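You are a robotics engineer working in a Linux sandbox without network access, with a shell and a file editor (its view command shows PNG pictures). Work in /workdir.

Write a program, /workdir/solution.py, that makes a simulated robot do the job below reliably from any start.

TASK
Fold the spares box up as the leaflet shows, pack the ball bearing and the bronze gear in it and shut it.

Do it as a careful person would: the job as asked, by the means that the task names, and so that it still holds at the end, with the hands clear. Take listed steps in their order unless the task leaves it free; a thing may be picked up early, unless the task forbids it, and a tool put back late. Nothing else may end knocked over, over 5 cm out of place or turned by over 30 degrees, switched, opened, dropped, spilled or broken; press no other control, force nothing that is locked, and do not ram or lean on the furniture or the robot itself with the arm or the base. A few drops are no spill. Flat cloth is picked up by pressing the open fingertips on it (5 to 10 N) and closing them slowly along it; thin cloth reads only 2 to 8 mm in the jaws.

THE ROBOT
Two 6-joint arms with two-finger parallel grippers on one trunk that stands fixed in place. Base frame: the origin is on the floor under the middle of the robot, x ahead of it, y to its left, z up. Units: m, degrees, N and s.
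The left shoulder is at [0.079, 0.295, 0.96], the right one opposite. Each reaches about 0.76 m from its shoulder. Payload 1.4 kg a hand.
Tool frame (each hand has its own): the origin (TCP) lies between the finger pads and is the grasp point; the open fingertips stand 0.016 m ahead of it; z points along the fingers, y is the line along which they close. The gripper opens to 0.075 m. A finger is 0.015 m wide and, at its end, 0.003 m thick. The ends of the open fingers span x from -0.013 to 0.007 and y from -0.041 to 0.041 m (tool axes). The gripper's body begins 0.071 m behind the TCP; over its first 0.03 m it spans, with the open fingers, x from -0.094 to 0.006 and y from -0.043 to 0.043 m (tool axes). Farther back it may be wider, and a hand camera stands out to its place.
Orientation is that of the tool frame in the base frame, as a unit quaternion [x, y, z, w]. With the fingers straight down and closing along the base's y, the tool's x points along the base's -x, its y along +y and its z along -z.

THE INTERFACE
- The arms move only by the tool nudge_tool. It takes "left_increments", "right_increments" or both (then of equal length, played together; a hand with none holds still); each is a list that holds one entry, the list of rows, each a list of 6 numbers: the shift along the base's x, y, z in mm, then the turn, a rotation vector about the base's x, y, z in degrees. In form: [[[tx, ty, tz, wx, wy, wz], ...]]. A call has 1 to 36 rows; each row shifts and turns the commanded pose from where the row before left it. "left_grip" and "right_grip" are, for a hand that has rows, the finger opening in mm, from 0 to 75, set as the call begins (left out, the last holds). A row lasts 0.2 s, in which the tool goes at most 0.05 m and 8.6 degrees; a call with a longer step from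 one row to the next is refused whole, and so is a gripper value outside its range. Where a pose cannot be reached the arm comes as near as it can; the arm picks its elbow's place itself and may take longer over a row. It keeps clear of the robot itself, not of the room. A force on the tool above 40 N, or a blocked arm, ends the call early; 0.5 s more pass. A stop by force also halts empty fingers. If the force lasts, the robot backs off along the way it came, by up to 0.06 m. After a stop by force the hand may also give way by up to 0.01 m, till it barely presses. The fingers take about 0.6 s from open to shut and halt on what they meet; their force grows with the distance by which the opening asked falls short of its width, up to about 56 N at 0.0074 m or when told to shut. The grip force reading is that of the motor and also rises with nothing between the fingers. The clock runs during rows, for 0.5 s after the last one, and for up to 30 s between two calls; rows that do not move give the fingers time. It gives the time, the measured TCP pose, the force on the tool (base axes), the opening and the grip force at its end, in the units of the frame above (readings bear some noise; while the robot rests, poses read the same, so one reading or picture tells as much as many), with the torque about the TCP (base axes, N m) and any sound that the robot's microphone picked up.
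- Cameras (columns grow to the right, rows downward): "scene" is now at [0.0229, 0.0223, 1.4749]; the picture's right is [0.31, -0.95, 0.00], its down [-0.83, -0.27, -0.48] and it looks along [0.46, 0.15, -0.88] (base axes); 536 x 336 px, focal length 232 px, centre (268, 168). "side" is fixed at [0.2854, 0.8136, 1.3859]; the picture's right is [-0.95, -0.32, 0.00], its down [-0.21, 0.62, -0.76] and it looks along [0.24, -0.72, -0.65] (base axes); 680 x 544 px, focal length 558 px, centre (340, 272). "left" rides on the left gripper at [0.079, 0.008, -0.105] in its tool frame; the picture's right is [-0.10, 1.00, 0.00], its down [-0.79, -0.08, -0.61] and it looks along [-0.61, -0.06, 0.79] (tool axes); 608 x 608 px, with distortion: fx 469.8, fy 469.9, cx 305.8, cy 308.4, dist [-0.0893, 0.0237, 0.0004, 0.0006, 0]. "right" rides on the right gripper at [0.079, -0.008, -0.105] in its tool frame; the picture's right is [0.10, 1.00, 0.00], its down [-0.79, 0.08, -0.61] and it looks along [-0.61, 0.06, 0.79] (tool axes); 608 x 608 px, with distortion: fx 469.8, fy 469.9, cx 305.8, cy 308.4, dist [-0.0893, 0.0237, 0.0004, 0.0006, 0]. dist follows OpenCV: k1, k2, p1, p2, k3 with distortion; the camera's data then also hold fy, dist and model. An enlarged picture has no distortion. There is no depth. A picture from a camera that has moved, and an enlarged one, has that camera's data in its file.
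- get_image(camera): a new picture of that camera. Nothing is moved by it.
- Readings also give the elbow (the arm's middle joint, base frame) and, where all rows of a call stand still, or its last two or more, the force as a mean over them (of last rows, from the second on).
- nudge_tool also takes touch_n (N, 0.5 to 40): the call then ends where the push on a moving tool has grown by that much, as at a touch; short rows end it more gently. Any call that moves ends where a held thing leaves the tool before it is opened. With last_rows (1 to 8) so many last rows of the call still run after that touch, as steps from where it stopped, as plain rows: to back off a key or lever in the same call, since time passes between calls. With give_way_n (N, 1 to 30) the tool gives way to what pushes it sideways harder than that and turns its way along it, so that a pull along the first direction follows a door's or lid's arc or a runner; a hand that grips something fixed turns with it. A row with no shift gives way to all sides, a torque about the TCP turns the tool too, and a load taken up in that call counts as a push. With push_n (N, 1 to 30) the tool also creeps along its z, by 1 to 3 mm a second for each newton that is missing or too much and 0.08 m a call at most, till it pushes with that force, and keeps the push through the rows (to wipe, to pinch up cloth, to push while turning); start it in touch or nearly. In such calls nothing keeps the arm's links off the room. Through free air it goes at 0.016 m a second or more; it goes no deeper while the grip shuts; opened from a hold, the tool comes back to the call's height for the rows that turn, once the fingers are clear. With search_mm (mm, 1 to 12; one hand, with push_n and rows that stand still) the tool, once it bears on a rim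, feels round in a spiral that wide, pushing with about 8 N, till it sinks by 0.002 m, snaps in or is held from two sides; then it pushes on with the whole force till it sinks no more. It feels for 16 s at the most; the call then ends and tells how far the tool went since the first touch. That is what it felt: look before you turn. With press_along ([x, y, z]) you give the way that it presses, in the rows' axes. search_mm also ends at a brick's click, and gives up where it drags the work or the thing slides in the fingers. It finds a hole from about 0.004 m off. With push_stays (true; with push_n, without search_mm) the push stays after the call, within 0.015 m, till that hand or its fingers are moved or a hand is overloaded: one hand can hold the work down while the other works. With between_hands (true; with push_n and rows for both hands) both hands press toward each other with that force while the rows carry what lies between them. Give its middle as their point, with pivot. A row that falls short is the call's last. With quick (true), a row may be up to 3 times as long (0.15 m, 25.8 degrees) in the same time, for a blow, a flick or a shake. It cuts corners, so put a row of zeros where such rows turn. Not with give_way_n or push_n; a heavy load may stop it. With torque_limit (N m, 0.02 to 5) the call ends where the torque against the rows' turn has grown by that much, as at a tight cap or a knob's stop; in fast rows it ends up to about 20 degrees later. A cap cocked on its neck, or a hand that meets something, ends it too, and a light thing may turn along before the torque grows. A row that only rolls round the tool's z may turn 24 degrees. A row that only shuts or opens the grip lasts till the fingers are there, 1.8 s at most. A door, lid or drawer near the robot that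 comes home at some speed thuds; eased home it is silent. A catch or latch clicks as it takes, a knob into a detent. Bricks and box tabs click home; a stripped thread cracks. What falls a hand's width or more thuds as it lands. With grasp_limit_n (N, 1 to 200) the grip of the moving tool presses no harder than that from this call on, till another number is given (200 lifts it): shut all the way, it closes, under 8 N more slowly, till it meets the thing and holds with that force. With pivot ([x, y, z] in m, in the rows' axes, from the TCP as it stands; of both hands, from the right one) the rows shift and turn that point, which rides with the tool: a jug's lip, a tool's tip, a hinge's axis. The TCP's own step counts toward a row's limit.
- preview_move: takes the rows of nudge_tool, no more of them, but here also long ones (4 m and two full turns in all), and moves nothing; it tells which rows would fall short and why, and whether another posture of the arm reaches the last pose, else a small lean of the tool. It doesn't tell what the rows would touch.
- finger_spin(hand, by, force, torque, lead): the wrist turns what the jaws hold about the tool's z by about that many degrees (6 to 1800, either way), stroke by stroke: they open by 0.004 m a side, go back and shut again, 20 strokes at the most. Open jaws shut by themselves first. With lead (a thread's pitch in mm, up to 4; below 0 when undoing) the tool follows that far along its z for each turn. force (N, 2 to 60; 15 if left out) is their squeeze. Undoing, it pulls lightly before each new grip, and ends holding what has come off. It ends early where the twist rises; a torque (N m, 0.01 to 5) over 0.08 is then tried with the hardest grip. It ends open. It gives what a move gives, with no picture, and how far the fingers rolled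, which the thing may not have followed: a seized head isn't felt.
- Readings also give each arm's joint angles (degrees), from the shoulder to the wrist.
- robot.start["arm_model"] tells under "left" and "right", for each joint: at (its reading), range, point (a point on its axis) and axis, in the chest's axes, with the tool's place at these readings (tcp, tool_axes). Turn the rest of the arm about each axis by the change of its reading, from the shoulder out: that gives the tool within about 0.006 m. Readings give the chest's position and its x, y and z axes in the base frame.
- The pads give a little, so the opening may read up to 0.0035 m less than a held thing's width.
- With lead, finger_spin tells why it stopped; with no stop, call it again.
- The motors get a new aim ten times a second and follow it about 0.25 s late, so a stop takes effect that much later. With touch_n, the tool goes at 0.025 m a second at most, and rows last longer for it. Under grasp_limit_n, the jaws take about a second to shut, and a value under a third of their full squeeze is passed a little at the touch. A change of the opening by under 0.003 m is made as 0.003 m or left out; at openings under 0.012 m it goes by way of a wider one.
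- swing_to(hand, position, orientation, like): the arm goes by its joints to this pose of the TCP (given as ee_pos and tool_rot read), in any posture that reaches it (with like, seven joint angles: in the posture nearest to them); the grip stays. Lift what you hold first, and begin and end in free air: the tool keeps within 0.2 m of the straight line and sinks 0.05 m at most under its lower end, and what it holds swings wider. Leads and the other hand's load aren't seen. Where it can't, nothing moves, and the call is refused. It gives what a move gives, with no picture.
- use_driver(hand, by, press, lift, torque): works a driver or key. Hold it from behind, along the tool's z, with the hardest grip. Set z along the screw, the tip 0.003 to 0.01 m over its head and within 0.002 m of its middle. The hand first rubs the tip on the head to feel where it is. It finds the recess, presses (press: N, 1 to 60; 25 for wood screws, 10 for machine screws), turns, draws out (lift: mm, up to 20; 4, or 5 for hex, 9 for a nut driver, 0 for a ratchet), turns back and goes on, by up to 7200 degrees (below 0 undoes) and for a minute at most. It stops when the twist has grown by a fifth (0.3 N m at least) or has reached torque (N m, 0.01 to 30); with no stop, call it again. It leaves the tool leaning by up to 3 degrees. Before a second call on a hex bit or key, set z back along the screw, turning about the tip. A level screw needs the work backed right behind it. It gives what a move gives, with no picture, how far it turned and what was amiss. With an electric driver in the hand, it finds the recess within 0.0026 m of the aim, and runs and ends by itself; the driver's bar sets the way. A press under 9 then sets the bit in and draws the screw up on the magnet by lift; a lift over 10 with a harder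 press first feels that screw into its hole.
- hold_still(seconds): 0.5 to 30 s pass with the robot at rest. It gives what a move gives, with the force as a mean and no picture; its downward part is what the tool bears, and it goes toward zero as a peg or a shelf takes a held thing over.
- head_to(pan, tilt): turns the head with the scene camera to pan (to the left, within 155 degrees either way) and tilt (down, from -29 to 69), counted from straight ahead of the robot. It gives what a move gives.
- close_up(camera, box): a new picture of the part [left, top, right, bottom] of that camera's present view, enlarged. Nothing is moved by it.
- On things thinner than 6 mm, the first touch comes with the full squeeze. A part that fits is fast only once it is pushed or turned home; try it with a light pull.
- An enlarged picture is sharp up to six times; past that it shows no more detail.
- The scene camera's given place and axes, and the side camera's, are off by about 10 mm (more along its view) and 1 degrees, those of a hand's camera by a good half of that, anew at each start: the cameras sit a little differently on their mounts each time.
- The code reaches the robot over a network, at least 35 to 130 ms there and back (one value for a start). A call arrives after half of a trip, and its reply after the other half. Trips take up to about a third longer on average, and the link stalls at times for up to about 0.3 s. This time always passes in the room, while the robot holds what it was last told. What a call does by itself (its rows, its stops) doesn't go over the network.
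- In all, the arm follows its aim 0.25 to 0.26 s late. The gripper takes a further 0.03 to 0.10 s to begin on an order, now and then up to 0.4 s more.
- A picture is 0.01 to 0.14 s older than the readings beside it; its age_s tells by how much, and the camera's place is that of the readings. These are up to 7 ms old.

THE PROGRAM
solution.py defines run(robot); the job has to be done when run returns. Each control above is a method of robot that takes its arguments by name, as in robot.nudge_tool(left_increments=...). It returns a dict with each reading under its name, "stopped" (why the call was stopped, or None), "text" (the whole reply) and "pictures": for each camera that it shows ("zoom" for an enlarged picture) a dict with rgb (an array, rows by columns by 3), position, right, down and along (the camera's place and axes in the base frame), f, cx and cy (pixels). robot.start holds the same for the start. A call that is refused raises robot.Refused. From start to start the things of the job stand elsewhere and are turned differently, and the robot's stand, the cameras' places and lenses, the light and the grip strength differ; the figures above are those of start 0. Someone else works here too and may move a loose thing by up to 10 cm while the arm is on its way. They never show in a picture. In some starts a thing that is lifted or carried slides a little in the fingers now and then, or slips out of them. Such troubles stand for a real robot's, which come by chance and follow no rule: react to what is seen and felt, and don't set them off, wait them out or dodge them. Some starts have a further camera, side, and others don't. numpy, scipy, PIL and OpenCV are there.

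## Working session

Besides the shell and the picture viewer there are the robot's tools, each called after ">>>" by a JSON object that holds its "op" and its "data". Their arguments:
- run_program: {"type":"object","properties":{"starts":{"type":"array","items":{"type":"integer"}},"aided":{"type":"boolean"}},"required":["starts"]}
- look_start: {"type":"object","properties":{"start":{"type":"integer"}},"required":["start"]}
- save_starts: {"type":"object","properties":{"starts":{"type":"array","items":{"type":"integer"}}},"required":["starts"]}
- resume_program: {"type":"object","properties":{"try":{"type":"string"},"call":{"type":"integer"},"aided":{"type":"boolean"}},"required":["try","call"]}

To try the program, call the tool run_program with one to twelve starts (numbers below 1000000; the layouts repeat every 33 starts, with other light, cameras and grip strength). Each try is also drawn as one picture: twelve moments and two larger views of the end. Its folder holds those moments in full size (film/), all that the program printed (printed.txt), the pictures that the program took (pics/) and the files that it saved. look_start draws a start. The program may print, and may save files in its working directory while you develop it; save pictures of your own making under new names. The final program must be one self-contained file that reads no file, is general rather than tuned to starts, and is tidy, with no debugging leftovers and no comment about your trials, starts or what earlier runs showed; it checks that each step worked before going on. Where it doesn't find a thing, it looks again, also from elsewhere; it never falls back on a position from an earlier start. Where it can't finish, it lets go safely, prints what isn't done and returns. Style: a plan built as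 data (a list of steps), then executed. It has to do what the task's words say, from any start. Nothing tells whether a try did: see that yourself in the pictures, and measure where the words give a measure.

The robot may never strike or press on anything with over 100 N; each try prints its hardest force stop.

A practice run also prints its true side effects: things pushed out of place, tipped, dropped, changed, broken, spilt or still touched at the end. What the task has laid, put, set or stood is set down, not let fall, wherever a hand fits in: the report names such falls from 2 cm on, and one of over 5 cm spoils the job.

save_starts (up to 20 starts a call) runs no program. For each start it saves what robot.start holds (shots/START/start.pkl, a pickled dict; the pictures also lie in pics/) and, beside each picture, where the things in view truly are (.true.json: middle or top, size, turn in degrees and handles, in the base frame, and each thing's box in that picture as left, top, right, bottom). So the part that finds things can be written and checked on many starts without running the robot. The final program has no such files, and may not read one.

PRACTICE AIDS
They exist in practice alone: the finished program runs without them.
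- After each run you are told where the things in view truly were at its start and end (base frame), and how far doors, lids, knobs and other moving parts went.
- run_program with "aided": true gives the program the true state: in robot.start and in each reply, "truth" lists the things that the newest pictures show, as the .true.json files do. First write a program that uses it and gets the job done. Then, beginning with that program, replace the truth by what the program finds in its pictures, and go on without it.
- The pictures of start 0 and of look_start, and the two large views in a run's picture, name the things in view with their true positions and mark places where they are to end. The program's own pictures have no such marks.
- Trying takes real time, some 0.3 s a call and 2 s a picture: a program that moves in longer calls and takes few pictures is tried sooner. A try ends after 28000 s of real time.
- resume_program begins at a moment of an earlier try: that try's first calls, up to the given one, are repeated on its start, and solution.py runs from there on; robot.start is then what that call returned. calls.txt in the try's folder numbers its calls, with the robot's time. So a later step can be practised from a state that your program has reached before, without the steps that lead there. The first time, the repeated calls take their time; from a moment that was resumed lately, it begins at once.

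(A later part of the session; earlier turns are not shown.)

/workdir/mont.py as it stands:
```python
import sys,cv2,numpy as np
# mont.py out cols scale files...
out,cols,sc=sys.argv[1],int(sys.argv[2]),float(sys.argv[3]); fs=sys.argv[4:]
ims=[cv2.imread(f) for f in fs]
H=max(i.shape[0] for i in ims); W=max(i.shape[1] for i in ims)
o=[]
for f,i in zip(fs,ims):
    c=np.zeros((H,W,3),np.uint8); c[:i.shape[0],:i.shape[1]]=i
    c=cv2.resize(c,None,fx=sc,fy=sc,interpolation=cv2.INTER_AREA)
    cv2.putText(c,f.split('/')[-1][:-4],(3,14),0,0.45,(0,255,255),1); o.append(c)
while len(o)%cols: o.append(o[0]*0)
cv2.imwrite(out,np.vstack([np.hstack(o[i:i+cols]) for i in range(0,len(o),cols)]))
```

```bash
cd /workdir; for s in 0 6 19 2; do echo "--- $s"; cut -c1-250 runs/083_start$s/log.txt; done
```

```text
--- 0
wall 12:29:08
   0    0 w   0 == find the box and the parts
   ## STOPPED stopped in row 11 (right hand): the arm was blocked (forearm on something outside); the commanded pose is now the measured one
   1    3 w   4    TROUBLE a move was stopped: stopped in row 11 (right hand): the arm was blocked (forearm on something outside); the commanded pose is now the measured one [('survey', 1768), ('park', 1243), ('travel', 590)]
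  14   19 w  26    box (502 309 199) d(8.0 13.9 0.5) ag 0.00 head True
  17   25 w  33    things ring [ 494. -164.    0.] d[12. 16.  0.] gear [622. -88.   0.] d[10. 16.  0.]
  18   26 w  35 == sight the blank with both hands
  51   77 w 100    box (502 308 199) d(8.0 13.5 0.4) ag 0.50 1.1s
  51   77 w 100    TROUBLE the box cannot be made out [('_', 2258), ('calibrate', 1880), ('_', 2244), ('look', 1817)]
  58   88 w 109 == put the ball bearing aside
  58   88 w 110   > act  1.33 R hd  30 lean  0 az-180 
  58   88 w 110   > take  1.33 R hd  30 lean  0 az-180 
  81  128 w 162    things ring [ 349. -392.    0.] d[13. 18.  0.] gear [622. -88.   0.] d[10. 16.  0.]
  87  128 w 170    box (502 308 199) d(8.0 13.5 0.4) ag 0.50 1.0s
Traceback (most recent call last):
  File "solution.py", line 2294, in run
    if not execute(bench,step) and step.needed: break
           ~~~~~~~^^^^^^^^^^^^
  File "solution.py", line 2274, in execute
    r=_execute(bench,step,*a)
  File "solution.py", line 2087, in execute
    bench.look(bench.box.folded(move.angles))
    ~~~~~~~~~~^^^^^^^^^^^^^^^^^^^^^^^^^^^^^^^
  File "solution.py", line 2232, in <lambda>
    setattr(cls,name,lambda s,*a,**k: f(old,s,*a,**k)); return f
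                                      ~^^^^^^^^^^^^^^
  File "solution.py", line 2244, in _
    try: old(s,expected,*a,**k)
         ~~~^^^^^^^^^^^^^^^^^^^
  File "solution.py", line 1817, in look
    raise Failed("the box cannot be made out")
<run_path>.Failed: the box cannot be made out

  88  128 w 172 box [494, 295, 1] -161.0
wall 12:32:00
--- 6
wall 12:29:08
   0    0 w   0 == find the box and the parts
   4    6 w   9    box (445 40 344) d(-4.0 -3.5 0.0) ag 0.00 head True
   7   11 w  15    things ring [ 579. -183.    0.] d[-1. -5.  0.] gear [ 358. -184.    0.] d[-3. -2.  0.]
   8   13 w  17 == sight the blank with both hands
  36   60 w  76    box (445 40 344) d(-4.0 -3.5 0.0) ag 0.62 0.2s
  36   60 w  76    sightings [(3, True), (3, True)] front 252
  36   60 w  76 == put the ball bearing aside
  36   60 w  76   > act  1.04 R hd  15 lean 20 az-165 
  36   60 w  76   > take  1.04 R hd  15 lean 20 az-165 
  57   88 w 105    TROUBLE something is in the way of the right hand [('take', 1723), ('settle', 562)]
  67  106 w 124    things ring [ 579. -183.    0.] d[-1. -5.  0.] gear [ 358. -184.    0.] d[-3. -2.  0.]
  68  106 w 125    box (445 40 344) d(-4.0 -3.5 0.0) ag 0.62 0.2s
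  68  106 w 125   > act  1.04 R hd  15 lean 20 az-165 
  68  106 w 125   > take  1.04 R hd  15 lean 20 az-165 
  98  155 w 189    things ring [ 337. -433.    0.] d[-3. -4.  0.] gear [ 358. -184.    0.] d[-3. -2.  0.]
  99  155 w 190    box (445 40 344) d(-4.0 -3.5 0.0) ag 0.62 0.2s
  99  155 w 190 == put the bronze gear aside
  99  155 w 191   > act  1.33 R hd -30 lean  0 az-180 
  99  155 w 191   > take  1.33 R hd -30 lean  0 az-180 
 124  196 w 248    things ring [ 337. -433.    0.] d[-3. -4.  0.] gear [ 427. -434.    0.] d[-2. -5.  0.]
 125  196 w 250    box (445 40 344) d(-4.0 -3.5 0.0) ag 0.62 0.2s
 125  196 w 250 == sight the blank in the middle
 125  196 w 250    place 0.94 (400 -35 -25) 0s
 125  196 w 250   > slide  1.28 L hd  53 lean  0 az-180 
 133  217 w 278    box (417 -12 340) d(-3.5 -3.1 0.0) ag 0.60 0.2s
 133  217 w 278   > slide  1.28 L hd  52 lean  0 az-180 
 146  243 w 308    box (414 -23 339) d(-3.3 -2.9 -0.1) ag 0.60 0.2s
 146  243 w 308   > slide  1.28 L hd  51 lean  0 az-180 
 153  262 w 329    box (414 -23 339) d(-3.2 -2.9 -0.1) ag 0.60 0.2s
 153  262 w 329   > slide  1.28 L hd  51 lean  0 az-180 
 160  280 w 351    box (413 -23 339) d(-3.7 -3.4 -0.1) ag 0.60 0.2s
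 160  280 w 351   > slide  1.28 L hd  51 lean  0 az-180 
 171  304 w 376    box (414 -23 339) d(-3.2 -3.4 -0.1) ag 0.60 0.2s
 171  304 w 377    place 0.94 (400 -35 -25) 0s
 171  304 w 377   > slide  1.28 L hd  51 lean  0 az-180 
 182  327 w 404    box (413 -23 339) d(-3.7 -3.3 -0.1) ag 0.60 0.2s
 182  327 w 405   > slide  1.28 L hd  51 lean  0 az-180 
 189  346 w 428    box (413 -23 339) d(-3.7 -3.2 -0.1) ag 0.60 0.2s
 189  346 w 428   > slide  1.28 L hd  51 lean  0 az-180 
 196  364 w 451    box (414 -23 339) d(-3.2 -3.2 -0.1) ag 0.60 0.2s
 196  364 w 451   > slide  1.28 L hd  51 lean  0 az-180 
 203  383 w 475    box (414 -23 339) d(-3.2 -3.1 -0.0) ag 0.60 0.2s
 203  383 w 475   > slide  1.28 L hd  51 lean  0 az-180 
 210  402 w 498    box (413 -24 339) d(-3.8 -3.3 -0.1) ag 0.60 0.2s
 210  402 w 498    place 0.94 (400 -35 -25) 0s
 210  402 w 498   > slide  1.28 L hd  51 lean  0 az-180 
 217  421 w 520    box (413 -24 339) d(-3.8 -3.3 -0.1) ag 0.60 0.2s
 217  421 w 521   > slide  1.28 L hd  51 lean  0 az-180 
 230  446 w 551    box (414 -24 339) d(-3.3 -3.3 -0.1) ag 0.60 0.2s
 230  446 w 551   > slide  1.28 R hd 126 lean  0 az-180 
 237  470 w 577    box (412 -24 338) d(-3.6 -3.1 -0.1) ag 0.60 0.1s
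 237  470 w 578   > slide  1.28 L hd  51 lean  0 az-180 
 244  488 w 597    box (412 -25 338) d(-3.6 -3.4 -0.1) ag 0.60 0.2s
 244  488 w 597   > slide  1.28 L hd  51 lean  0 az-180 
 254  510 w 621    box (412 -25 338) d(-3.6 -3.4 -0.1) ag 0.60 0.2s
 254  510 w 621 NOT DONE sight the blank in the middle
 255  510 w 622 box [415, -21, 1] -22.0
wall 12:39:30
--- 19
wall 12:29:10
   0    0 w   0 == find the box and the parts
   ## STOPPED stopped in row 10 (right hand): the arm was blocked; the commanded pose is now the measured one
   1    3 w   3    TROUBLE a move was stopped: stopped in row 10 (right hand): the arm was blocked; the commanded pose is now the measured one [('survey', 1768), ('park', 1243), ('travel', 590)]
  14   20 w  27    box (457 285 12) d(3.1 -13.1 0.0) ag 0.00 head True
  17   26 w  32    things ring [547.  19.   0.] d[  4. -11.   0.] gear [406. -47.   0.] d[  2. -11.   0.]
  18   28 w  35 == sight the blank with both hands
  49   82 w  98    box (457 285 13) d(3.1 -13.1 0.2) ag 0.53 0.2s
  49   82 w  98    sightings [(3, True), (2, True)] front 305
  49   82 w  98 == put the ball bearing aside
  49   82 w  98   > act  0.85 R hd  15 lean 30 az-165 
  49   82 w  98   > take  0.85 R hd  15 lean 30 az-165 
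  79  134 w 169    things ring [ 369. -413.    0.] d[  3. -11.   0.] gear [406. -47.   0.] d[  2. -11.   0.]
  80  134 w 171    box (457 285 13) d(3.1 -13.1 0.2) ag 0.53 0.2s
  80  134 w 171 == put the bronze gear aside
  80  134 w 171   > act  1.33 R hd  15 lean  0 az-180 
  80  134 w 171   > take  1.33 R hd  15 lean  0 az-180 
 109  184 w 237    things ring [ 369. -413.    0.] d[  3. -11.   0.] gear [ 459. -432.    0.] d[  2. -11.   0.]
 110  184 w 238    box (457 285 13) d(3.1 -13.1 0.2) ag 0.53 0.2s
 110  184 w 238 == sight the blank in the middle
 110  184 w 238    place 0.99 (400 35 25) 0s
 110  184 w 238   > slide  1.28 L hd  21 lean  0 az-180 
 117  206 w 276    box (416 94 10) d(2.6 -10.9 -0.1) ag 0.56 0.2s
 117  206 w 276   > slide  1.28 L hd  20 lean  0 az-180 
 125  225 w 301    box (411 54 13) d(2.7 -10.9 -0.2) ag 0.57 0.2s
 125  225 w 301   > slide  1.28 L hd  21 lean  0 az-180 
 132  242 w 320    box (411 51 14) d(2.8 -10.9 0.0) ag 0.56 0.2s
 132  242 w 320   > slide  1.28 L hd  21 lean  0 az-180 
 139  260 w 341    box (411 51 14) d(2.8 -10.8 0.0) ag 0.56 0.2s
 139  260 w 341   > slide  1.28 L hd  21 lean  0 az-180 
 146  277 w 360    box (411 51 14) d(2.9 -10.7 0.0) ag 0.56 0.2s
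 146  277 w 360   > recalibrate  0.94 L hd -73 lean 20 az  38 44
 147  277 w 361    box (414 57 14) d(5.5 -4.6 -0.3) ag 0.56 head True
 207  379 w 482    box (414 57 14) d(5.5 -4.5 -0.1) ag 0.58 0.2s
 207  379 w 482    sightings [(10, True), (9, True)] front 305
 207  379 w 482 == fold the right side
 207  379 w 482   > pinch RS 1.17 L hd -78 lean 23 az-176 52
 225  415 w 529    box (413 57 14) d(5.2 -4.4 -0.2) RS 51/14?! ag 0.60 0.5s
 225  415 w 530   > fold RS 25 1.06 L hd -29 lean 12 az 120 | hd 135 lean 12 az-120
 243  489 w 625    box (413 57 14) d(5.2 -4.4 -0.2) RS 52/12?! RFE 2/0? ag 0.60 1.1s
 243  489 w 625   > fold RS 25 1.06 L hd -29 lean 12 az 120 | hd 135 lean 12 az-120
 264  566 w 725    box (413 57 14) d(4.8 -4.4 -0.3) RS 52/12?! RFE 2/0? ag 0.60 1.1s
 264  566 w 725   > fold RS 25 1.06 L hd -29 lean 12 az 120 | hd 135 lean 12 az-120
 284  643 w 823    box (413 58 14) d(4.8 -3.9 -0.3) RS 52/12?! RFE 2/0? ag 0.60 1.3s
 284  643 w 823   > fold RS 25 1.02 L hd -14 lean 24 az  90 | hd -46 lean 12 az 180
 303  714 w 890    box (413 58 14) d(4.7 -4.2 -0.3) RS 52/12?! RFE 2/0? ag 0.60 1.3s
 303  714 w 891   > fold RS 25 1.02 L hd -14 lean 24 az  90 | hd -46 lean 12 az 180
 322  786 w 965    box (413 58 14) d(4.6 -4.5 -0.3) RS 52/11?! RFE 2/0? ag 0.60 1.4s
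 322  786 w 965   > fold RS 25 1.02 L hd -14 lean 24 az  90 | hd -46 lean 12 az 180
 346  864 w1061    box (413 58 14) d(4.7 -4.7 -0.4) RS 52/11?! RFE 2/0? ag 0.60 1.3s
 346  864 w1062   > fold RS 25 1.02 L hd  14 lean 24 az  90 | hd -31 lean 12 az 180
 368  938 w1148    box (414 58 14) d(4.6 -4.7 -0.2) RS 51/11?! RFE 2/0? ag 0.60 1.4s
 368  938 w1149   > fold RS 25 1.01 L hd -42 lean 24 az  90 | hd 134 lean 12 az 180
 386 1012 w1245    box (414 58 14) d(4.9 -4.7 -0.3) RS 52/11?! RFE 2/0? ag 0.60 1.3s
 386 1012 w1246   > fold RS 25 1.07 L hd  59 lean 12 az  90 | hd 135 lean 12 az-150
 408 1092 w1349    box (414 58 14) d(4.6 -4.2 -0.3) RS 52/11?! RFE 2/0? ag 0.60 1.4s
 408 1092 w1349 NOT DONE fold the right side
 409 1092 w1351 box [409, 62, 1] 14.0 RS 11?
wall 12:51:41
--- 2
wall 12:29:09
   0    0 w   0 == find the box and the parts
   4    4 w   6    box (464 118 158) d(12.4 4.7 0.1) ag 0.00 head True
   7   10 w  12    things ring [ 463. -300.    0.] d[15.  7.  0.] gear [ 332. -180.    0.] d[14.  6.  0.]
   8   11 w  14 == sight the blank with both hands
  33   59 w  74    box (464 118 158) d(12.4 4.9 0.1) ag 0.59 0.2s
  33   59 w  74    sightings [(3, True), (3, True)] front 222
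  33   59 w  74 == put the ball bearing aside
  33   59 w  74   > act  1.33 R hd  15 lean  0 az-180 
  33   59 w  74   > take  1.33 R hd  15 lean  0 az-180 
  57   99 w 126    things ring [ 349. -424.    0.] d[15.  7.  0.] gear [ 332. -180.    0.] d[14.  6.  0.]
  58   99 w 127    box (464 118 158) d(12.4 4.9 0.1) ag 0.60 0.2s
  58   99 w 127 == put the bronze gear aside
  58   99 w 127   > act  1.33 R hd -30 lean  0 az-180 
  58   99 w 127   > take  1.33 R hd -30 lean  0 az-180 
  84  142 w 188    things ring [ 349. -424.    0.] d[15.  7.  0.] gear [ 434. -385.    0.] d[15.  7.  0.]
  85  142 w 190    box (464 117 158) d(12.4 4.9 0.0) ag 0.61 0.2s
  85  142 w 190 == sight the blank in the middle
  85  142 w 190    place 1.17 (400 -35 155) 0s
  85  142 w 190   > slide  1.28 L hd-114 lean  0 az-180 
  96  168 w 225    box (417 -2 153) d(12.8 5.5 0.1) ag 0.60 0.2s
  96  168 w 225   > slide  1.28 L hd-116 lean  0 az-180 
 103  186 w 249    box (412 -19 152) d(13.1 5.5 -0.1) ag 0.60 0.2s
 103  186 w 249   > slide  1.28 L hd-116 lean  0 az-180 
 110  204 w 273    box (410 -20 153) d(13.3 5.8 -0.0) ag 0.60 0.2s
 110  204 w 273   > slide  1.28 L hd-116 lean  0 az-180 
 117  222 w 295    box (410 -20 153) d(13.3 5.8 -0.0) ag 0.60 0.2s
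 117  222 w 295   > slide  1.28 L hd-116 lean  0 az-180 
 124  240 w 315    box (410 -21 153) d(13.3 5.4 -0.0) ag 0.60 0.2s
 124  240 w 316   > recalibrate  1.17 R hd  61 lean 23 az -38 52
 125  240 w 317    box (412 -22 153) d(14.9 4.4 -0.0) ag 0.60 head True
 185  338 w 432    box (412 -22 153) d(15.4 4.4 -0.0) ag 0.59 0.2s
 185  338 w 432    sightings [(10, True), (10, True)] front 222
 185  338 w 432 == fold the right side
 185  338 w 432   > pinch RS 1.17 R hd  61 lean 23 az -38 52
 202  371 w 476    box (415 -23 152) d(15.5 4.8 -0.1) RS 8/12 ag 0.58 0.6s
 202  371 w 476   > pinch RS 1.17 R hd  61 lean 23 az -38 52
   ## STOPPED stopped in row 7 (right hand): the held thing left the tool; the commanded pose is now the measured one
 223  408 w 529    box (417 -25 152) d(16.2 4.6 -0.1) RS 27/30 ag 0.58 0.6s
 223  408 w 530   > fold RS 25 1.02 L hd  58 lean 24 az  90 | hd  14 lean 12 az-120
 249  487 w 643    box (418 -27 152) d(15.7 4.1 0.0) RS 84/88? RBE -12/-13 RFE -13/-13 ag 0.58 1.1s
 249  487 w 644   > fold RS 25 1.07 L hd  30 lean 12 az 120 | hd  -0 lean 12 az -90
 269  556 w 741    box (418 -26 152) d(16.1 4.5 -0.1) RS 89/92? RBE -30/-31 RFE -32/-31 ag 0.58 1.2s
 269  556 w 741 == fold the left side
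 269  556 w 741   > pinch LS 1.17 R hd  63 lean 23 az 162 52
 290  594 w 793    box (417 -26 152) d(16.0 4.5 -0.1) RS 89/92? LS 7/5? RBE -30/-31 RFE -32/-31 ag 0.59 1.1s
 290  594 w 793   > pinch LS 1.17 R hd  63 lean 23 az 162 52
   ## STOPPED stopped in row 2 (right hand): the held thing left the tool; the commanded pose is now the measured one
 309  629 w 833    box (408 -25 153) d(15.3 4.6 0.0) RS 89/92 LS 14/9? RBE -30/-31 RFE -31/-31 ag 0.58 1.3s
 309  629 w 834   > fold LS 25 0.87 R hd   9 lean 36 az-120 | hd  61 lean 12 az  -0
 333  706 w 913    box (405 -25 151) d(15.8 5.0 0.0) RS 89/91? LS 80/80 RBE -30/-31 RFE -31/-31 LFE -2/-1? ag 0.59 1.9s
 333  706 w 915   > fold LS 25 0.77 R hd -42 lean 24 az -90 | hd  30 lean  0 az-180
 356  780 w1004    box (404 -24 151) d(15.6 4.6 -0.1) RS 89/91? LS 88/86 RBE -30/-31 LBE -14/-12 RFE -31/-31 LFE -12/-12? ag 0.60 2.0s
 356  780 w1005 == bend the inner wall
 356  780 w1005   > pinch IW 1.07 L hd -32 lean 24 az-139 52
 380  822 w1061    box (404 -24 151) d(15.8 4.4 -0.0) RS 89/91? LS 88/86 RBE -30/-31 LBE -14/-12 RFE -32/-31 LFE -12/-12? TOP 6/-1 IW 8/19! ag 0.60 2.7s
 380  822 w1061 == turn in the left front ear
 380  822 w1061   > fold_ear  0.84 L hd  74 lean 24 az  90 | hd -59 lean 12 az -90
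 402  888 w1140    box (404 -24 151) d(15.7 4.8 -0.1) RS 89/91? LS 81/80 RBE -30/-31 LBE -14/-12 RFE -32/-31 LFE 91/91? TOP 6/-0 IW 8/19! ag 0.58 2.6s
 402  888 w1140 == turn in the right front ear
 402  888 w1141   > fold_ear  1.08 L hd  44 lean 24 az 120 | hd  -0 lean  0 az-180
 419  944 w1220    box (403 -24 151) d(15.4 4.4 -0.1) RS 77/80 LS 80/80? RBE -30/-31 LBE -14/-12 RFE 96/95 LFE 91/91? TOP 6/-0 IW 8/19! ag 0.55 2.6s
 419  944 w1220 == turn in the left back ear
 419  944 w1220   > fold_ear  0.84 R hd  19 lean 48 az-120 | hd  60 lean  0 az-180
 438 1003 w1307    box (404 -24 151) d(15.9 4.7 -0.1) RS 76/80? LS 74/73 RBE -30/-31 LBE 98/97 RFE 97/95 LFE 91/91? TOP 6/0 IW 8/19! ag 0.54 2.7s
 438 1003 w1307 == turn in the right back ear
 438 1003 w1309    place 0.95 (400 35 205) 1s
 438 1003 w1309   > slide  1.28 L hd -68 lean  0 az-180 
 447 1026 w1342    box (407 3 160) d(15.8 4.5 -0.1) RS 77/80? LS 74/73? RBE -30/-31 LBE 98/97 RFE 96/94 LFE 90/90? TOP 6/0 IW 9/19! ag 0.60 3.2s
 447 1026 w1342   > slide  1.28 L hd -65 lean  0 az-180 
 457 1052 w1369    box (405 13 167) d(13.1 5.4 0.7) RS 68/80?! LS 71/74? RBE -30/-31 LBE 96/96? RFE 1/94! LFE 0/90?! TOP 24/0! IW 0/19! ag 0.57 1.6s
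 457 1052 w1369   > slide  1.28 L hd-108 lean  0 az-180 
 466 1076 w1397    box (406 15 167) d(13.6 5.3 0.6) RS 68/80?! LS 72/74? RBE -30/-31 LBE 97/96? RFE 0/94! LFE 0/90?! TOP 23/0! IW 0/19! ag 0.57 0.9s
 466 1076 w1397   > slide  1.28 L hd-108 lean  0 az-180 
 473 1098 w1422    box (407 15 167) d(14.3 4.6 0.3) RS 67/80?! LS 72/74? RBE -30/-31 LBE 97/96? RFE 0/94! LFE 0/90?! TOP 18/0! IW 0/19! ag 0.57 0.8s
 473 1098 w1422   > slide  1.28 L hd-108 lean  0 az-180 
 480 1119 w1444    box (406 15 168) d(14.1 4.5 0.5) RS 67/80?! LS 73/74? RBE -30/-31 LBE 97/96? RFE 0/94! LFE 0/90?! TOP 18/0! IW 0/19! ag 0.57 0.9s
 480 1119 w1446    place 0.92 (400 35 205) 1s
 480 1119 w1446   > slide  1.28 L hd-107 lean  0 az-180 
 487 1142 w1469    box (406 16 168) d(13.8 4.6 0.3) RS 67/80?! LS 72/74? RBE -30/-31 LBE 97/96? RFE 0/94! LFE 0/90?! TOP 18/0! IW 0/19! ag 0.57 0.9s
 487 1142 w1469   > slide  1.28 L hd-107 lean  0 az-180 
 494 1163 w1491    box (406 17 169) d(13.9 4.4 0.6) RS 67/80?! LS 72/74? RBE -29/-31 LBE 97/96? RFE 0/94! LFE 0/90?! TOP 18/0! IW 0/19! ag 0.57 0.8s
 494 1163 w1491   > slide  1.28 L hd-107 lean  0 az-180 
 501 1185 w1514    box (406 18 169) d(13.7 4.6 0.5) RS 67/80?! LS 72/74? RBE -30/-31 LBE 97/96? RFE 0/94! LFE 0/90?! TOP 17/0! IW 0/19! ag 0.57 0.8s
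 501 1185 w1514   > slide  1.28 L hd-107 lean  0 az-180 
 508 1206 w1537    box (407 20 170) d(14.1 4.4 0.5) RS 67/80?! LS 72/74? RBE -30/-31 LBE 97/96? RFE 0/94! LFE 0/90?! TOP 17/0! IW 0/19! ag 0.58 0.9s
 508 1206 w1537   > slide  1.28 L hd-107 lean  0 az-180 
 515 1227 w1560    box (406 20 171) d(13.9 4.3 0.6) RS 67/80?! LS 72/74? RBE -30/-30 LBE 97/96? RFE 0/94! LFE 0/90?! TOP 17/0! IW 0/19! ag 0.58 0.8s
 515 1227 w1562    place 0.92 (400 35 205) 1s
 515 1227 w1562   > slide  1.28 L hd-106 lean  0 az-180 
 522 1250 w1587    box (406 21 171) d(13.8 4.7 0.5) RS 67/80?! LS 72/74? RBE -30/-30 LBE 97/96? RFE 0/94! LFE 0/90?! TOP 17/0! IW 0/19! ag 0.58 0.8s
 522 1250 w1587   > slide  1.28 L hd-106 lean  0 az-180 
 529 1272 w1609    box (407 21 171) d(14.7 4.3 0.3) RS 66/80?! LS 74/74? RBE -30/-30 LBE 97/96? RFE 0/94! LFE 0/90?! TOP 17/0! IW 0/19! ag 0.57 0.8s
 529 1272 w1610   > slide  1.28 L hd-106 lean  0 az-180 
 538 1295 w1633    box (407 22 171) d(14.5 4.4 0.3) RS 66/80?! LS 74/74? RBE -30/-30 LBE 97/96? RFE 0/94! LFE 0/90?! TOP 17/0! IW 0/19! ag 0.57 0.8s
 538 1295 w1633   > slide  1.28 L hd-106 lean  0 az-180 
 545 1316 w1654    box (408 23 172) d(14.7 4.4 0.4) RS 66/80?! LS 74/74? RBE -30/-30 LBE 97/96? RFE 0/94! LFE 0/90?! TOP 16/0! IW 0/19! ag 0.58 0.7s
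 545 1316 w1654   > slide  1.28 L hd-106 lean  0 az-180 
 552 1338 w1676    box (410 23 173) d(14.7 4.1 0.3) RS 66/80?! LS 72/71? RBE -29/-30 LBE 99/97? RFE 0/94! LFE 0/90?! TOP 16/0! IW 0/19! ag 0.57 0.8s
 552 1338 w1677   > fold_ear  0.32 R hd  98 lean 48 az -60 | hd  -0 lean  0 az-180
 570 1397 w1755    box (410 23 172) d(15.5 4.1 0.1) RS 81/83? LS 72/71? RBE 98/96 LBE 99/97? RFE 0/94! LFE 0/90?! TOP 14/0! IW 0/19! ag 0.58 1.6s
 570 1397 w1755 == roll the front wall over the ears
 570 1397 w1755 == turn in the left front ear
 570 1397 w1755   > fold_ear  0.90 L hd  25 lean 36 az  90 | hd  -0 lean  0 az-180
 590 1456 w1849    box (410 23 172) d(15.6 4.2 0.1) RS 81/83? LS 72/71? RBE 98/96 LBE 98/97? RFE 0/94! LFE 93/93? TOP 14/0! IW 0/19! ag 0.61 1.9s
 590 1456 w1849 == turn in the right front ear
 590 1456 w1850   > fold_ear  1.08 L hd  58 lean 24 az  90 | hd  -0 lean  0 az-180
 610 1515 w1930    box (410 23 172) d(15.3 4.5 0.3) RS 81/83? LS 72/71? RBE 98/96 LBE 98/97? RFE 95/95 LFE 93/93? TOP 14/0! IW 0/19! ag 0.64 1.9s
 610 1515 w1930 == set the right side upright
 610 1515 w1930   > fold RS 97 1 1.02 L hd-108 lean 24 az 120 | hd  75 lean 12 az -90
 629 1557 w1979    box (411 23 172) d(15.9 4.4 0.0) RS 89/92? LS 73/71? RBE 98/96 LBE 98/97? RFE 96/95 LFE 93/93? TOP 12/0! IW 0/19! ag 0.65 1.9s
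 629 1557 w1979 == set the left side upright
 629 1557 w1980   > fold LS 97 1 0.96 R hd -59 lean 12 az -90 | hd -91 lean 12 az 120
 641 1583 w2013    TROUBLE something is in the way of the right hand [('fold', 1434), ('settle', 562)]
 649 1599 w2038    box (411 23 172) d(16.1 4.4 -0.0) RS 89/92? LS 73/72? RBE 97/96 LBE 98/97? RFE 96/95 LFE 93/93? TOP 12/0! IW 0/19! ag 0.65 1.8s
 649 1599 w2039   > fold LS 97 1 1.02 R hd  90 lean 24 az -90 | hd -75 lean 12 az 180
 664 1637 w2091    box (411 23 172) d(16.1 4.4 -0.0) RS 89/92? LS 89/87? RBE 97/96 LBE 98/97? RFE 96/95 LFE 93/93? TOP 11/0! IW 0/19! ag 0.64 1.9s
 664 1637 w2091   > roll  0.75 L hd  -6 lean 16 az 104 | hd -30 lean 12 az-120
   ## STOPPED stopped in row 3 (left hand): the held thing left the tool; the commanded pose is now the measured one
 704 1708 w2188    box (410 21 172) d(15.7 3.8 0.0) RS 89/92? LS 88/87? RBE 98/96 LBE 99/97? RFE 90/90 LFE 88/89? FW 52/52 TOP 50/55 IW 41/32! ag 0.63 2.6s
 704 1708 w2188   > roll  1.02 L hd -10 lean 16 az  60 | hd 135 lean 12 az-120
 738 1777 w2275    box (411 19 171) d(16.3 4.2 0.1) RS 87/90? LS 82/80? RBE 98/96 LBE 98/97? RFE 95/95 LFE 92/92? FW 0/14! TOP 71/68 IW 44/32! ag 0.64 2.7s
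 738 1777 w2275 == set the left side upright
 738 1777 w2276   > fold LS 97 1 1.03 R hd -59 lean 12 az -90 | hd -76 lean 12 az 150
 755 1818 w2330    box (411 19 171) d(15.9 4.0 -0.2) RS 87/90? LS 88/87? RBE 98/96 LBE 98/97? RFE 95/95 LFE 91/92? FW 0/14! TOP 71/68 IW 44/32! ag 0.65 2.3s
 755 1818 w2330   > roll  1.05 L hd  -9 lean 15 az  81 | hd 122 lean 24 az -90
 785 1880 w2420    box (410 16 171) d(15.8 4.0 0.0) RS 83/86? LS 73/72? RBE 98/96 LBE 98/97? RFE 95/96 LFE 93/94? FW 8/15 TOP 72/75 IW 44/33! ag 0.64 2.7s
 785 1880 w2420 == set the right side upright
 785 1880 w2420   > fold RS 97 1 0.92 L hd -92 lean 24 az 150 | hd 120 lean 24 az -60
 790 1899 w2441    TROUBLE a move was stopped: left hand out of reach, approached as far as the arm can: row 14 (row 14: the arm would meet the other arm; short by 0.014 m and 3.0 degrees) [('fold', 1433), ('enter', 1249), ('travel', 590)]
 799 1916 w2468    box (410 16 171) d(15.8 4.0 0.0) RS 83/86? LS 73/72? RBE 98/96 LBE 98/97? RFE 95/96 LFE 93/94? FW 8/15 TOP 72/75 IW 44/33! ag 0.63 2.6s
 799 1916 w2469   > fold RS 97 1 0.92 L hd -92 lean 24 az 150 | hd 120 lean 24 az -60
 803 1933 w2487    TROUBLE a move was stopped: left hand out of reach, approached as far as the arm can: row 15 (row 15: the arm would meet the other arm; short by 0.02 m and 4.0 degrees) [('fold', 1433), ('enter', 1249), ('travel', 590)]
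 812 1951 w2510    box (409 16 171) d(15.9 3.9 -0.1) RS 83/86? LS 73/72? RBE 98/96 LBE 98/97? RFE 95/96 LFE 93/94? FW 8/15 TOP 72/75 IW 44/33! ag 0.63 2.6s
 812 1951 w2510 NOT DONE set the right side upright
 812 1951 w2510 == set the left side upright
 812 1951 w2511   > fold LS 97 1 1.02 R hd -59 lean 12 az -90 | hd -76 lean 12 az 150
 829 1993 w2561    box (409 16 171) d(15.7 3.7 0.1) RS 83/86? LS 88/87? RBE 98/96 LBE 98/97? RFE 95/96 LFE 93/94? FW 8/15 TOP 72/74 IW 44/32! ag 0.64 2.5s
 829 1993 w2562   > roll  1.01 L hd -10 lean 16 az  59 | hd 106 lean 24 az -90
   ## STOPPED stopped in row 3 (left hand): the held thing left the tool; the commanded pose is now the measured one
   ## STOPPED stopped in row 4 (left hand): the held thing left the tool; the commanded pose is now the measured one
 862 2057 w2645    box (409 14 171) d(15.3 4.3 0.1) RS 78/81? LS 80/79? RBE 98/96 LBE 98/97? RFE 107/108 LFE 107/107? FW 38/40 TOP 147/90! IW 65/89! ag 0.64 2.5s
 862 2057 w2645 == set the right side upright
 862 2057 w2646   > fold RS 97 1 0.91 L hd -76 lean 24 az 120 | hd 104 lean 24 az -60
 878 2096 w2692    box (409 14 171) d(15.6 4.4 -0.0) RS 89/91? LS 80/79? RBE 97/96 LBE 98/97? RFE 111/111 LFE 105/106? FW 36/37 TOP 147/90! IW 65/89! ag 0.65 2.2s
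 878 2096 w2692 == set the left side upright
 878 2096 w2692   > fold LS 97 1 1.07 R hd -59 lean 12 az -90 | hd -75 lean 12 az 180
 893 2136 w2745    box (408 14 171) d(15.0 4.2 0.2) RS 89/90? LS 86/87? RBE 98/96 LBE 98/97? RFE 109/109 LFE 107/108? FW 36/37 TOP 147/90! IW 65/88! ag 0.65 2.3s
 893 2136 w2745 == bend the inner wall
 893 2136 w2747    place -9.00 (408 14 171) 2s
 893 2136 w2747 NOT DONE bend the inner wall
 893 2136 w2748    place -9.00 (408 14 171) 1s
 893 2136 w2748 NOT DONE roll the front wall over the ears
 894 2136 w2753 box [393, 10, 1] 171.0 RS 90? LS 87? RBE 96 LBE 97? RFE 109 LFE 108? FW 37 TOP 90 IW 88
wall 13:15:02
```

```bash
cd /workdir; grep -E "START|NOT DONE|Trouble|sim |Error" /tmp/fake.txt | cut -c1-200
```

```text
START 0 [494.  294.8   0. ] -161 {'ball bearing': array([ 482., -180.,    0.]), 'bronze gear': array([ 612., -104.,    0.])}
sim 1362 s, calls 540, cpu 27
START 1 [374.8 263.    0. ] 155 {'ball bearing': array([ 359., -282.,    0.]), 'bronze gear': array([ 365., -162.,    0.])}
sim 1346 s, calls 534, cpu 26
START 2 [451.3 112.9   0. ] 157 {'ball bearing': array([ 448., -307.,    0.]), 'bronze gear': array([ 318., -186.,    0.])}
sim 1338 s, calls 534, cpu 24
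START 3 [451.3 109.1   0. ] -8 {'ball bearing': array([ 644., -148.,    0.]), 'bronze gear': array([ 438., -258.,    0.])}
sim 1356 s, calls 540, cpu 23
START 4 [429.  250.3   0. ] 142 {'ball bearing': array([ 321., -257.,    0.]), 'bronze gear': array([ 328., -125.,    0.])}
sim 1344 s, calls 534, cpu 25
START 5 [457.7 323.2   0. ] 24 {'ball bearing': array([619., -11.,   0.]), 'bronze gear': array([ 511., -240.,    0.])}
sim 1356 s, calls 540, cpu 30
START 7 [426.7 245.2   0. ] -160 {'ball bearing': array([343., -77.,   0.]), 'bronze gear': array([ 440., -114.,    0.])}
sim 1360 s, calls 540, cpu 27
START 8 [381.9 182.4   0. ] 175 {'ball bearing': array([ 273., -281.,    0.]), 'bronze gear': array([ 398., -205.,    0.])}
sim 1357 s, calls 540, cpu 31
START 9 [548.7 196.8   0. ] 155 {'ball bearing': array([ 542., -206.,    0.]), 'bronze gear': array([ 522., -433.,    0.])}
sim 1321 s, calls 522, cpu 26
START 10 [457.9 123.3   0. ] 146 {'ball bearing': array([ 378., -184.,    0.]), 'bronze gear': array([ 503., -277.,    0.])}
sim 1338 s, calls 534, cpu 26
START 11 [534.3 115.7   0. ] 24 {'ball bearing': array([ 437., -147.,    0.]), 'bronze gear': array([ 529., -314.,    0.])}
sim 1359 s, calls 540, cpu 26
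START 12 [424.7 -10.3   0. ] -168 {'ball bearing': array([ 323., -324.,    0.]), 'bronze gear': array([ 415., -341.,    0.])}
sim 1358 s, calls 540, cpu 28
START 13 [456.2  53.6   0. ] -165 {'ball bearing': array([ 338., -226.,    0.]), 'bronze gear': array([ 542., -250.,    0.])}
sim 1359 s, calls 540, cpu 32
START 14 [395.1 166.3   0. ] 9 {'ball bearing': array([ 361., -149.,    0.]), 'bronze gear': array([524.,  26.,   0.])}
sim 1373 s, calls 546, cpu 25
START 15 [374.5 132.3   0. ] 33 {'ball bearing': array([ 530., -260.,    0.]), 'bronze gear': array([ 526., -113.,    0.])}
sim 1370 s, calls 546, cpu 25
START 16 [382.1  89.8   0. ] -13 {'ball bearing': array([ 323., -349.,    0.]), 'bronze gear': array([ 363., -254.,    0.])}
sim 1334 s, calls 534, cpu 22
START 17 [421.6 167.9   0. ] 152 {'ball bearing': array([ 294., -239.,    0.]), 'bronze gear': array([ 396., -197.,    0.])}
sim 1346 s, calls 534, cpu 25
START 18 [500.3 191.7   0. ] 144 {'ball bearing': array([ 533., -286.,    0.]), 'bronze gear': array([ 555., -136.,    0.])}
sim 1351 s, calls 534, cpu 26
START 19 [454.1 297.5   0. ] 12 {'ball bearing': array([543.,  30.,   0.]), 'bronze gear': array([404., -36.,   0.])}
sim 1379 s, calls 546, cpu 25
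```

```bash
cd /workdir; ls runs/083_start2 | head -150 | tr '\n' ' '; python3 mont.py /tmp/m.png 2 1 runs/083_start0/t0001.jpg runs/083_start19/t0001.jpg runs/083_start6/t0057.jpg runs/083_start2/t0641.jpg
```

```text
calls.txt end.jpg film film.png k0000.pkl k0008.pkl k0033.pkl k0058.pkl k0085.pkl k0185.pkl k0269.pkl k0356.pkl k0380.pkl k0402.pkl k0419.pkl k0438.pkl k0570.pkl k0893.pkl log.txt pics printed.txt solution.py t0641.jpg t0790.jpg t0803.jpg v0033.pkl v0033.png v0058.pkl v0058.png v0085.pkl v0085.png v0096.pkl v0096.png v0103.pkl v0103.png v0110.pkl v0110.png v0117.pkl v0117.png v0124.pkl v0124.png v0185.pkl v0185.png v0202.pkl v0202.png v0223.pkl v0223.png v0249.pkl v0249.png v0269.pkl v0269.png v0290.pkl v0290.png v0309.pkl v0309.png v0333.pkl v0333.png v0356.pkl v0356.png v0380.pkl v0380.png v0402.pkl v0402.png v0419.pkl v0419.png v0438.pkl v0438.png v0447.pkl v0447.png v0457.pkl v0457.png v0466.pkl v0466.png v0473.pkl v0473.png v0480.pkl v0480.png v0487.pkl v0487.png v0494.pkl v0494.png v0501.pkl v0501.png v0508.pkl v0508.png v0515.pkl v0515.png v0522.pkl v0522.png v0529.pkl v0529.png v0538.pkl v0538.png v0545.pkl v0545.png v0552.pkl v0552.png v0570.pkl v0570.png v0590.pkl v0590.png v0610.pkl v0610.png v0629.pkl v0629.png v0649.pkl v0649.png v0664.pkl v0664.png v0704.pkl v0704.png v0738.pkl v0738.png v0755.pkl v0755.png v0785.pkl v0785.png v0799.pkl v0799.png v0812.pkl v0812.png v0829.pkl v0829.png v0862.pkl v0862.png v0878.pkl v0878.png v0893.pkl v0893.png 
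```

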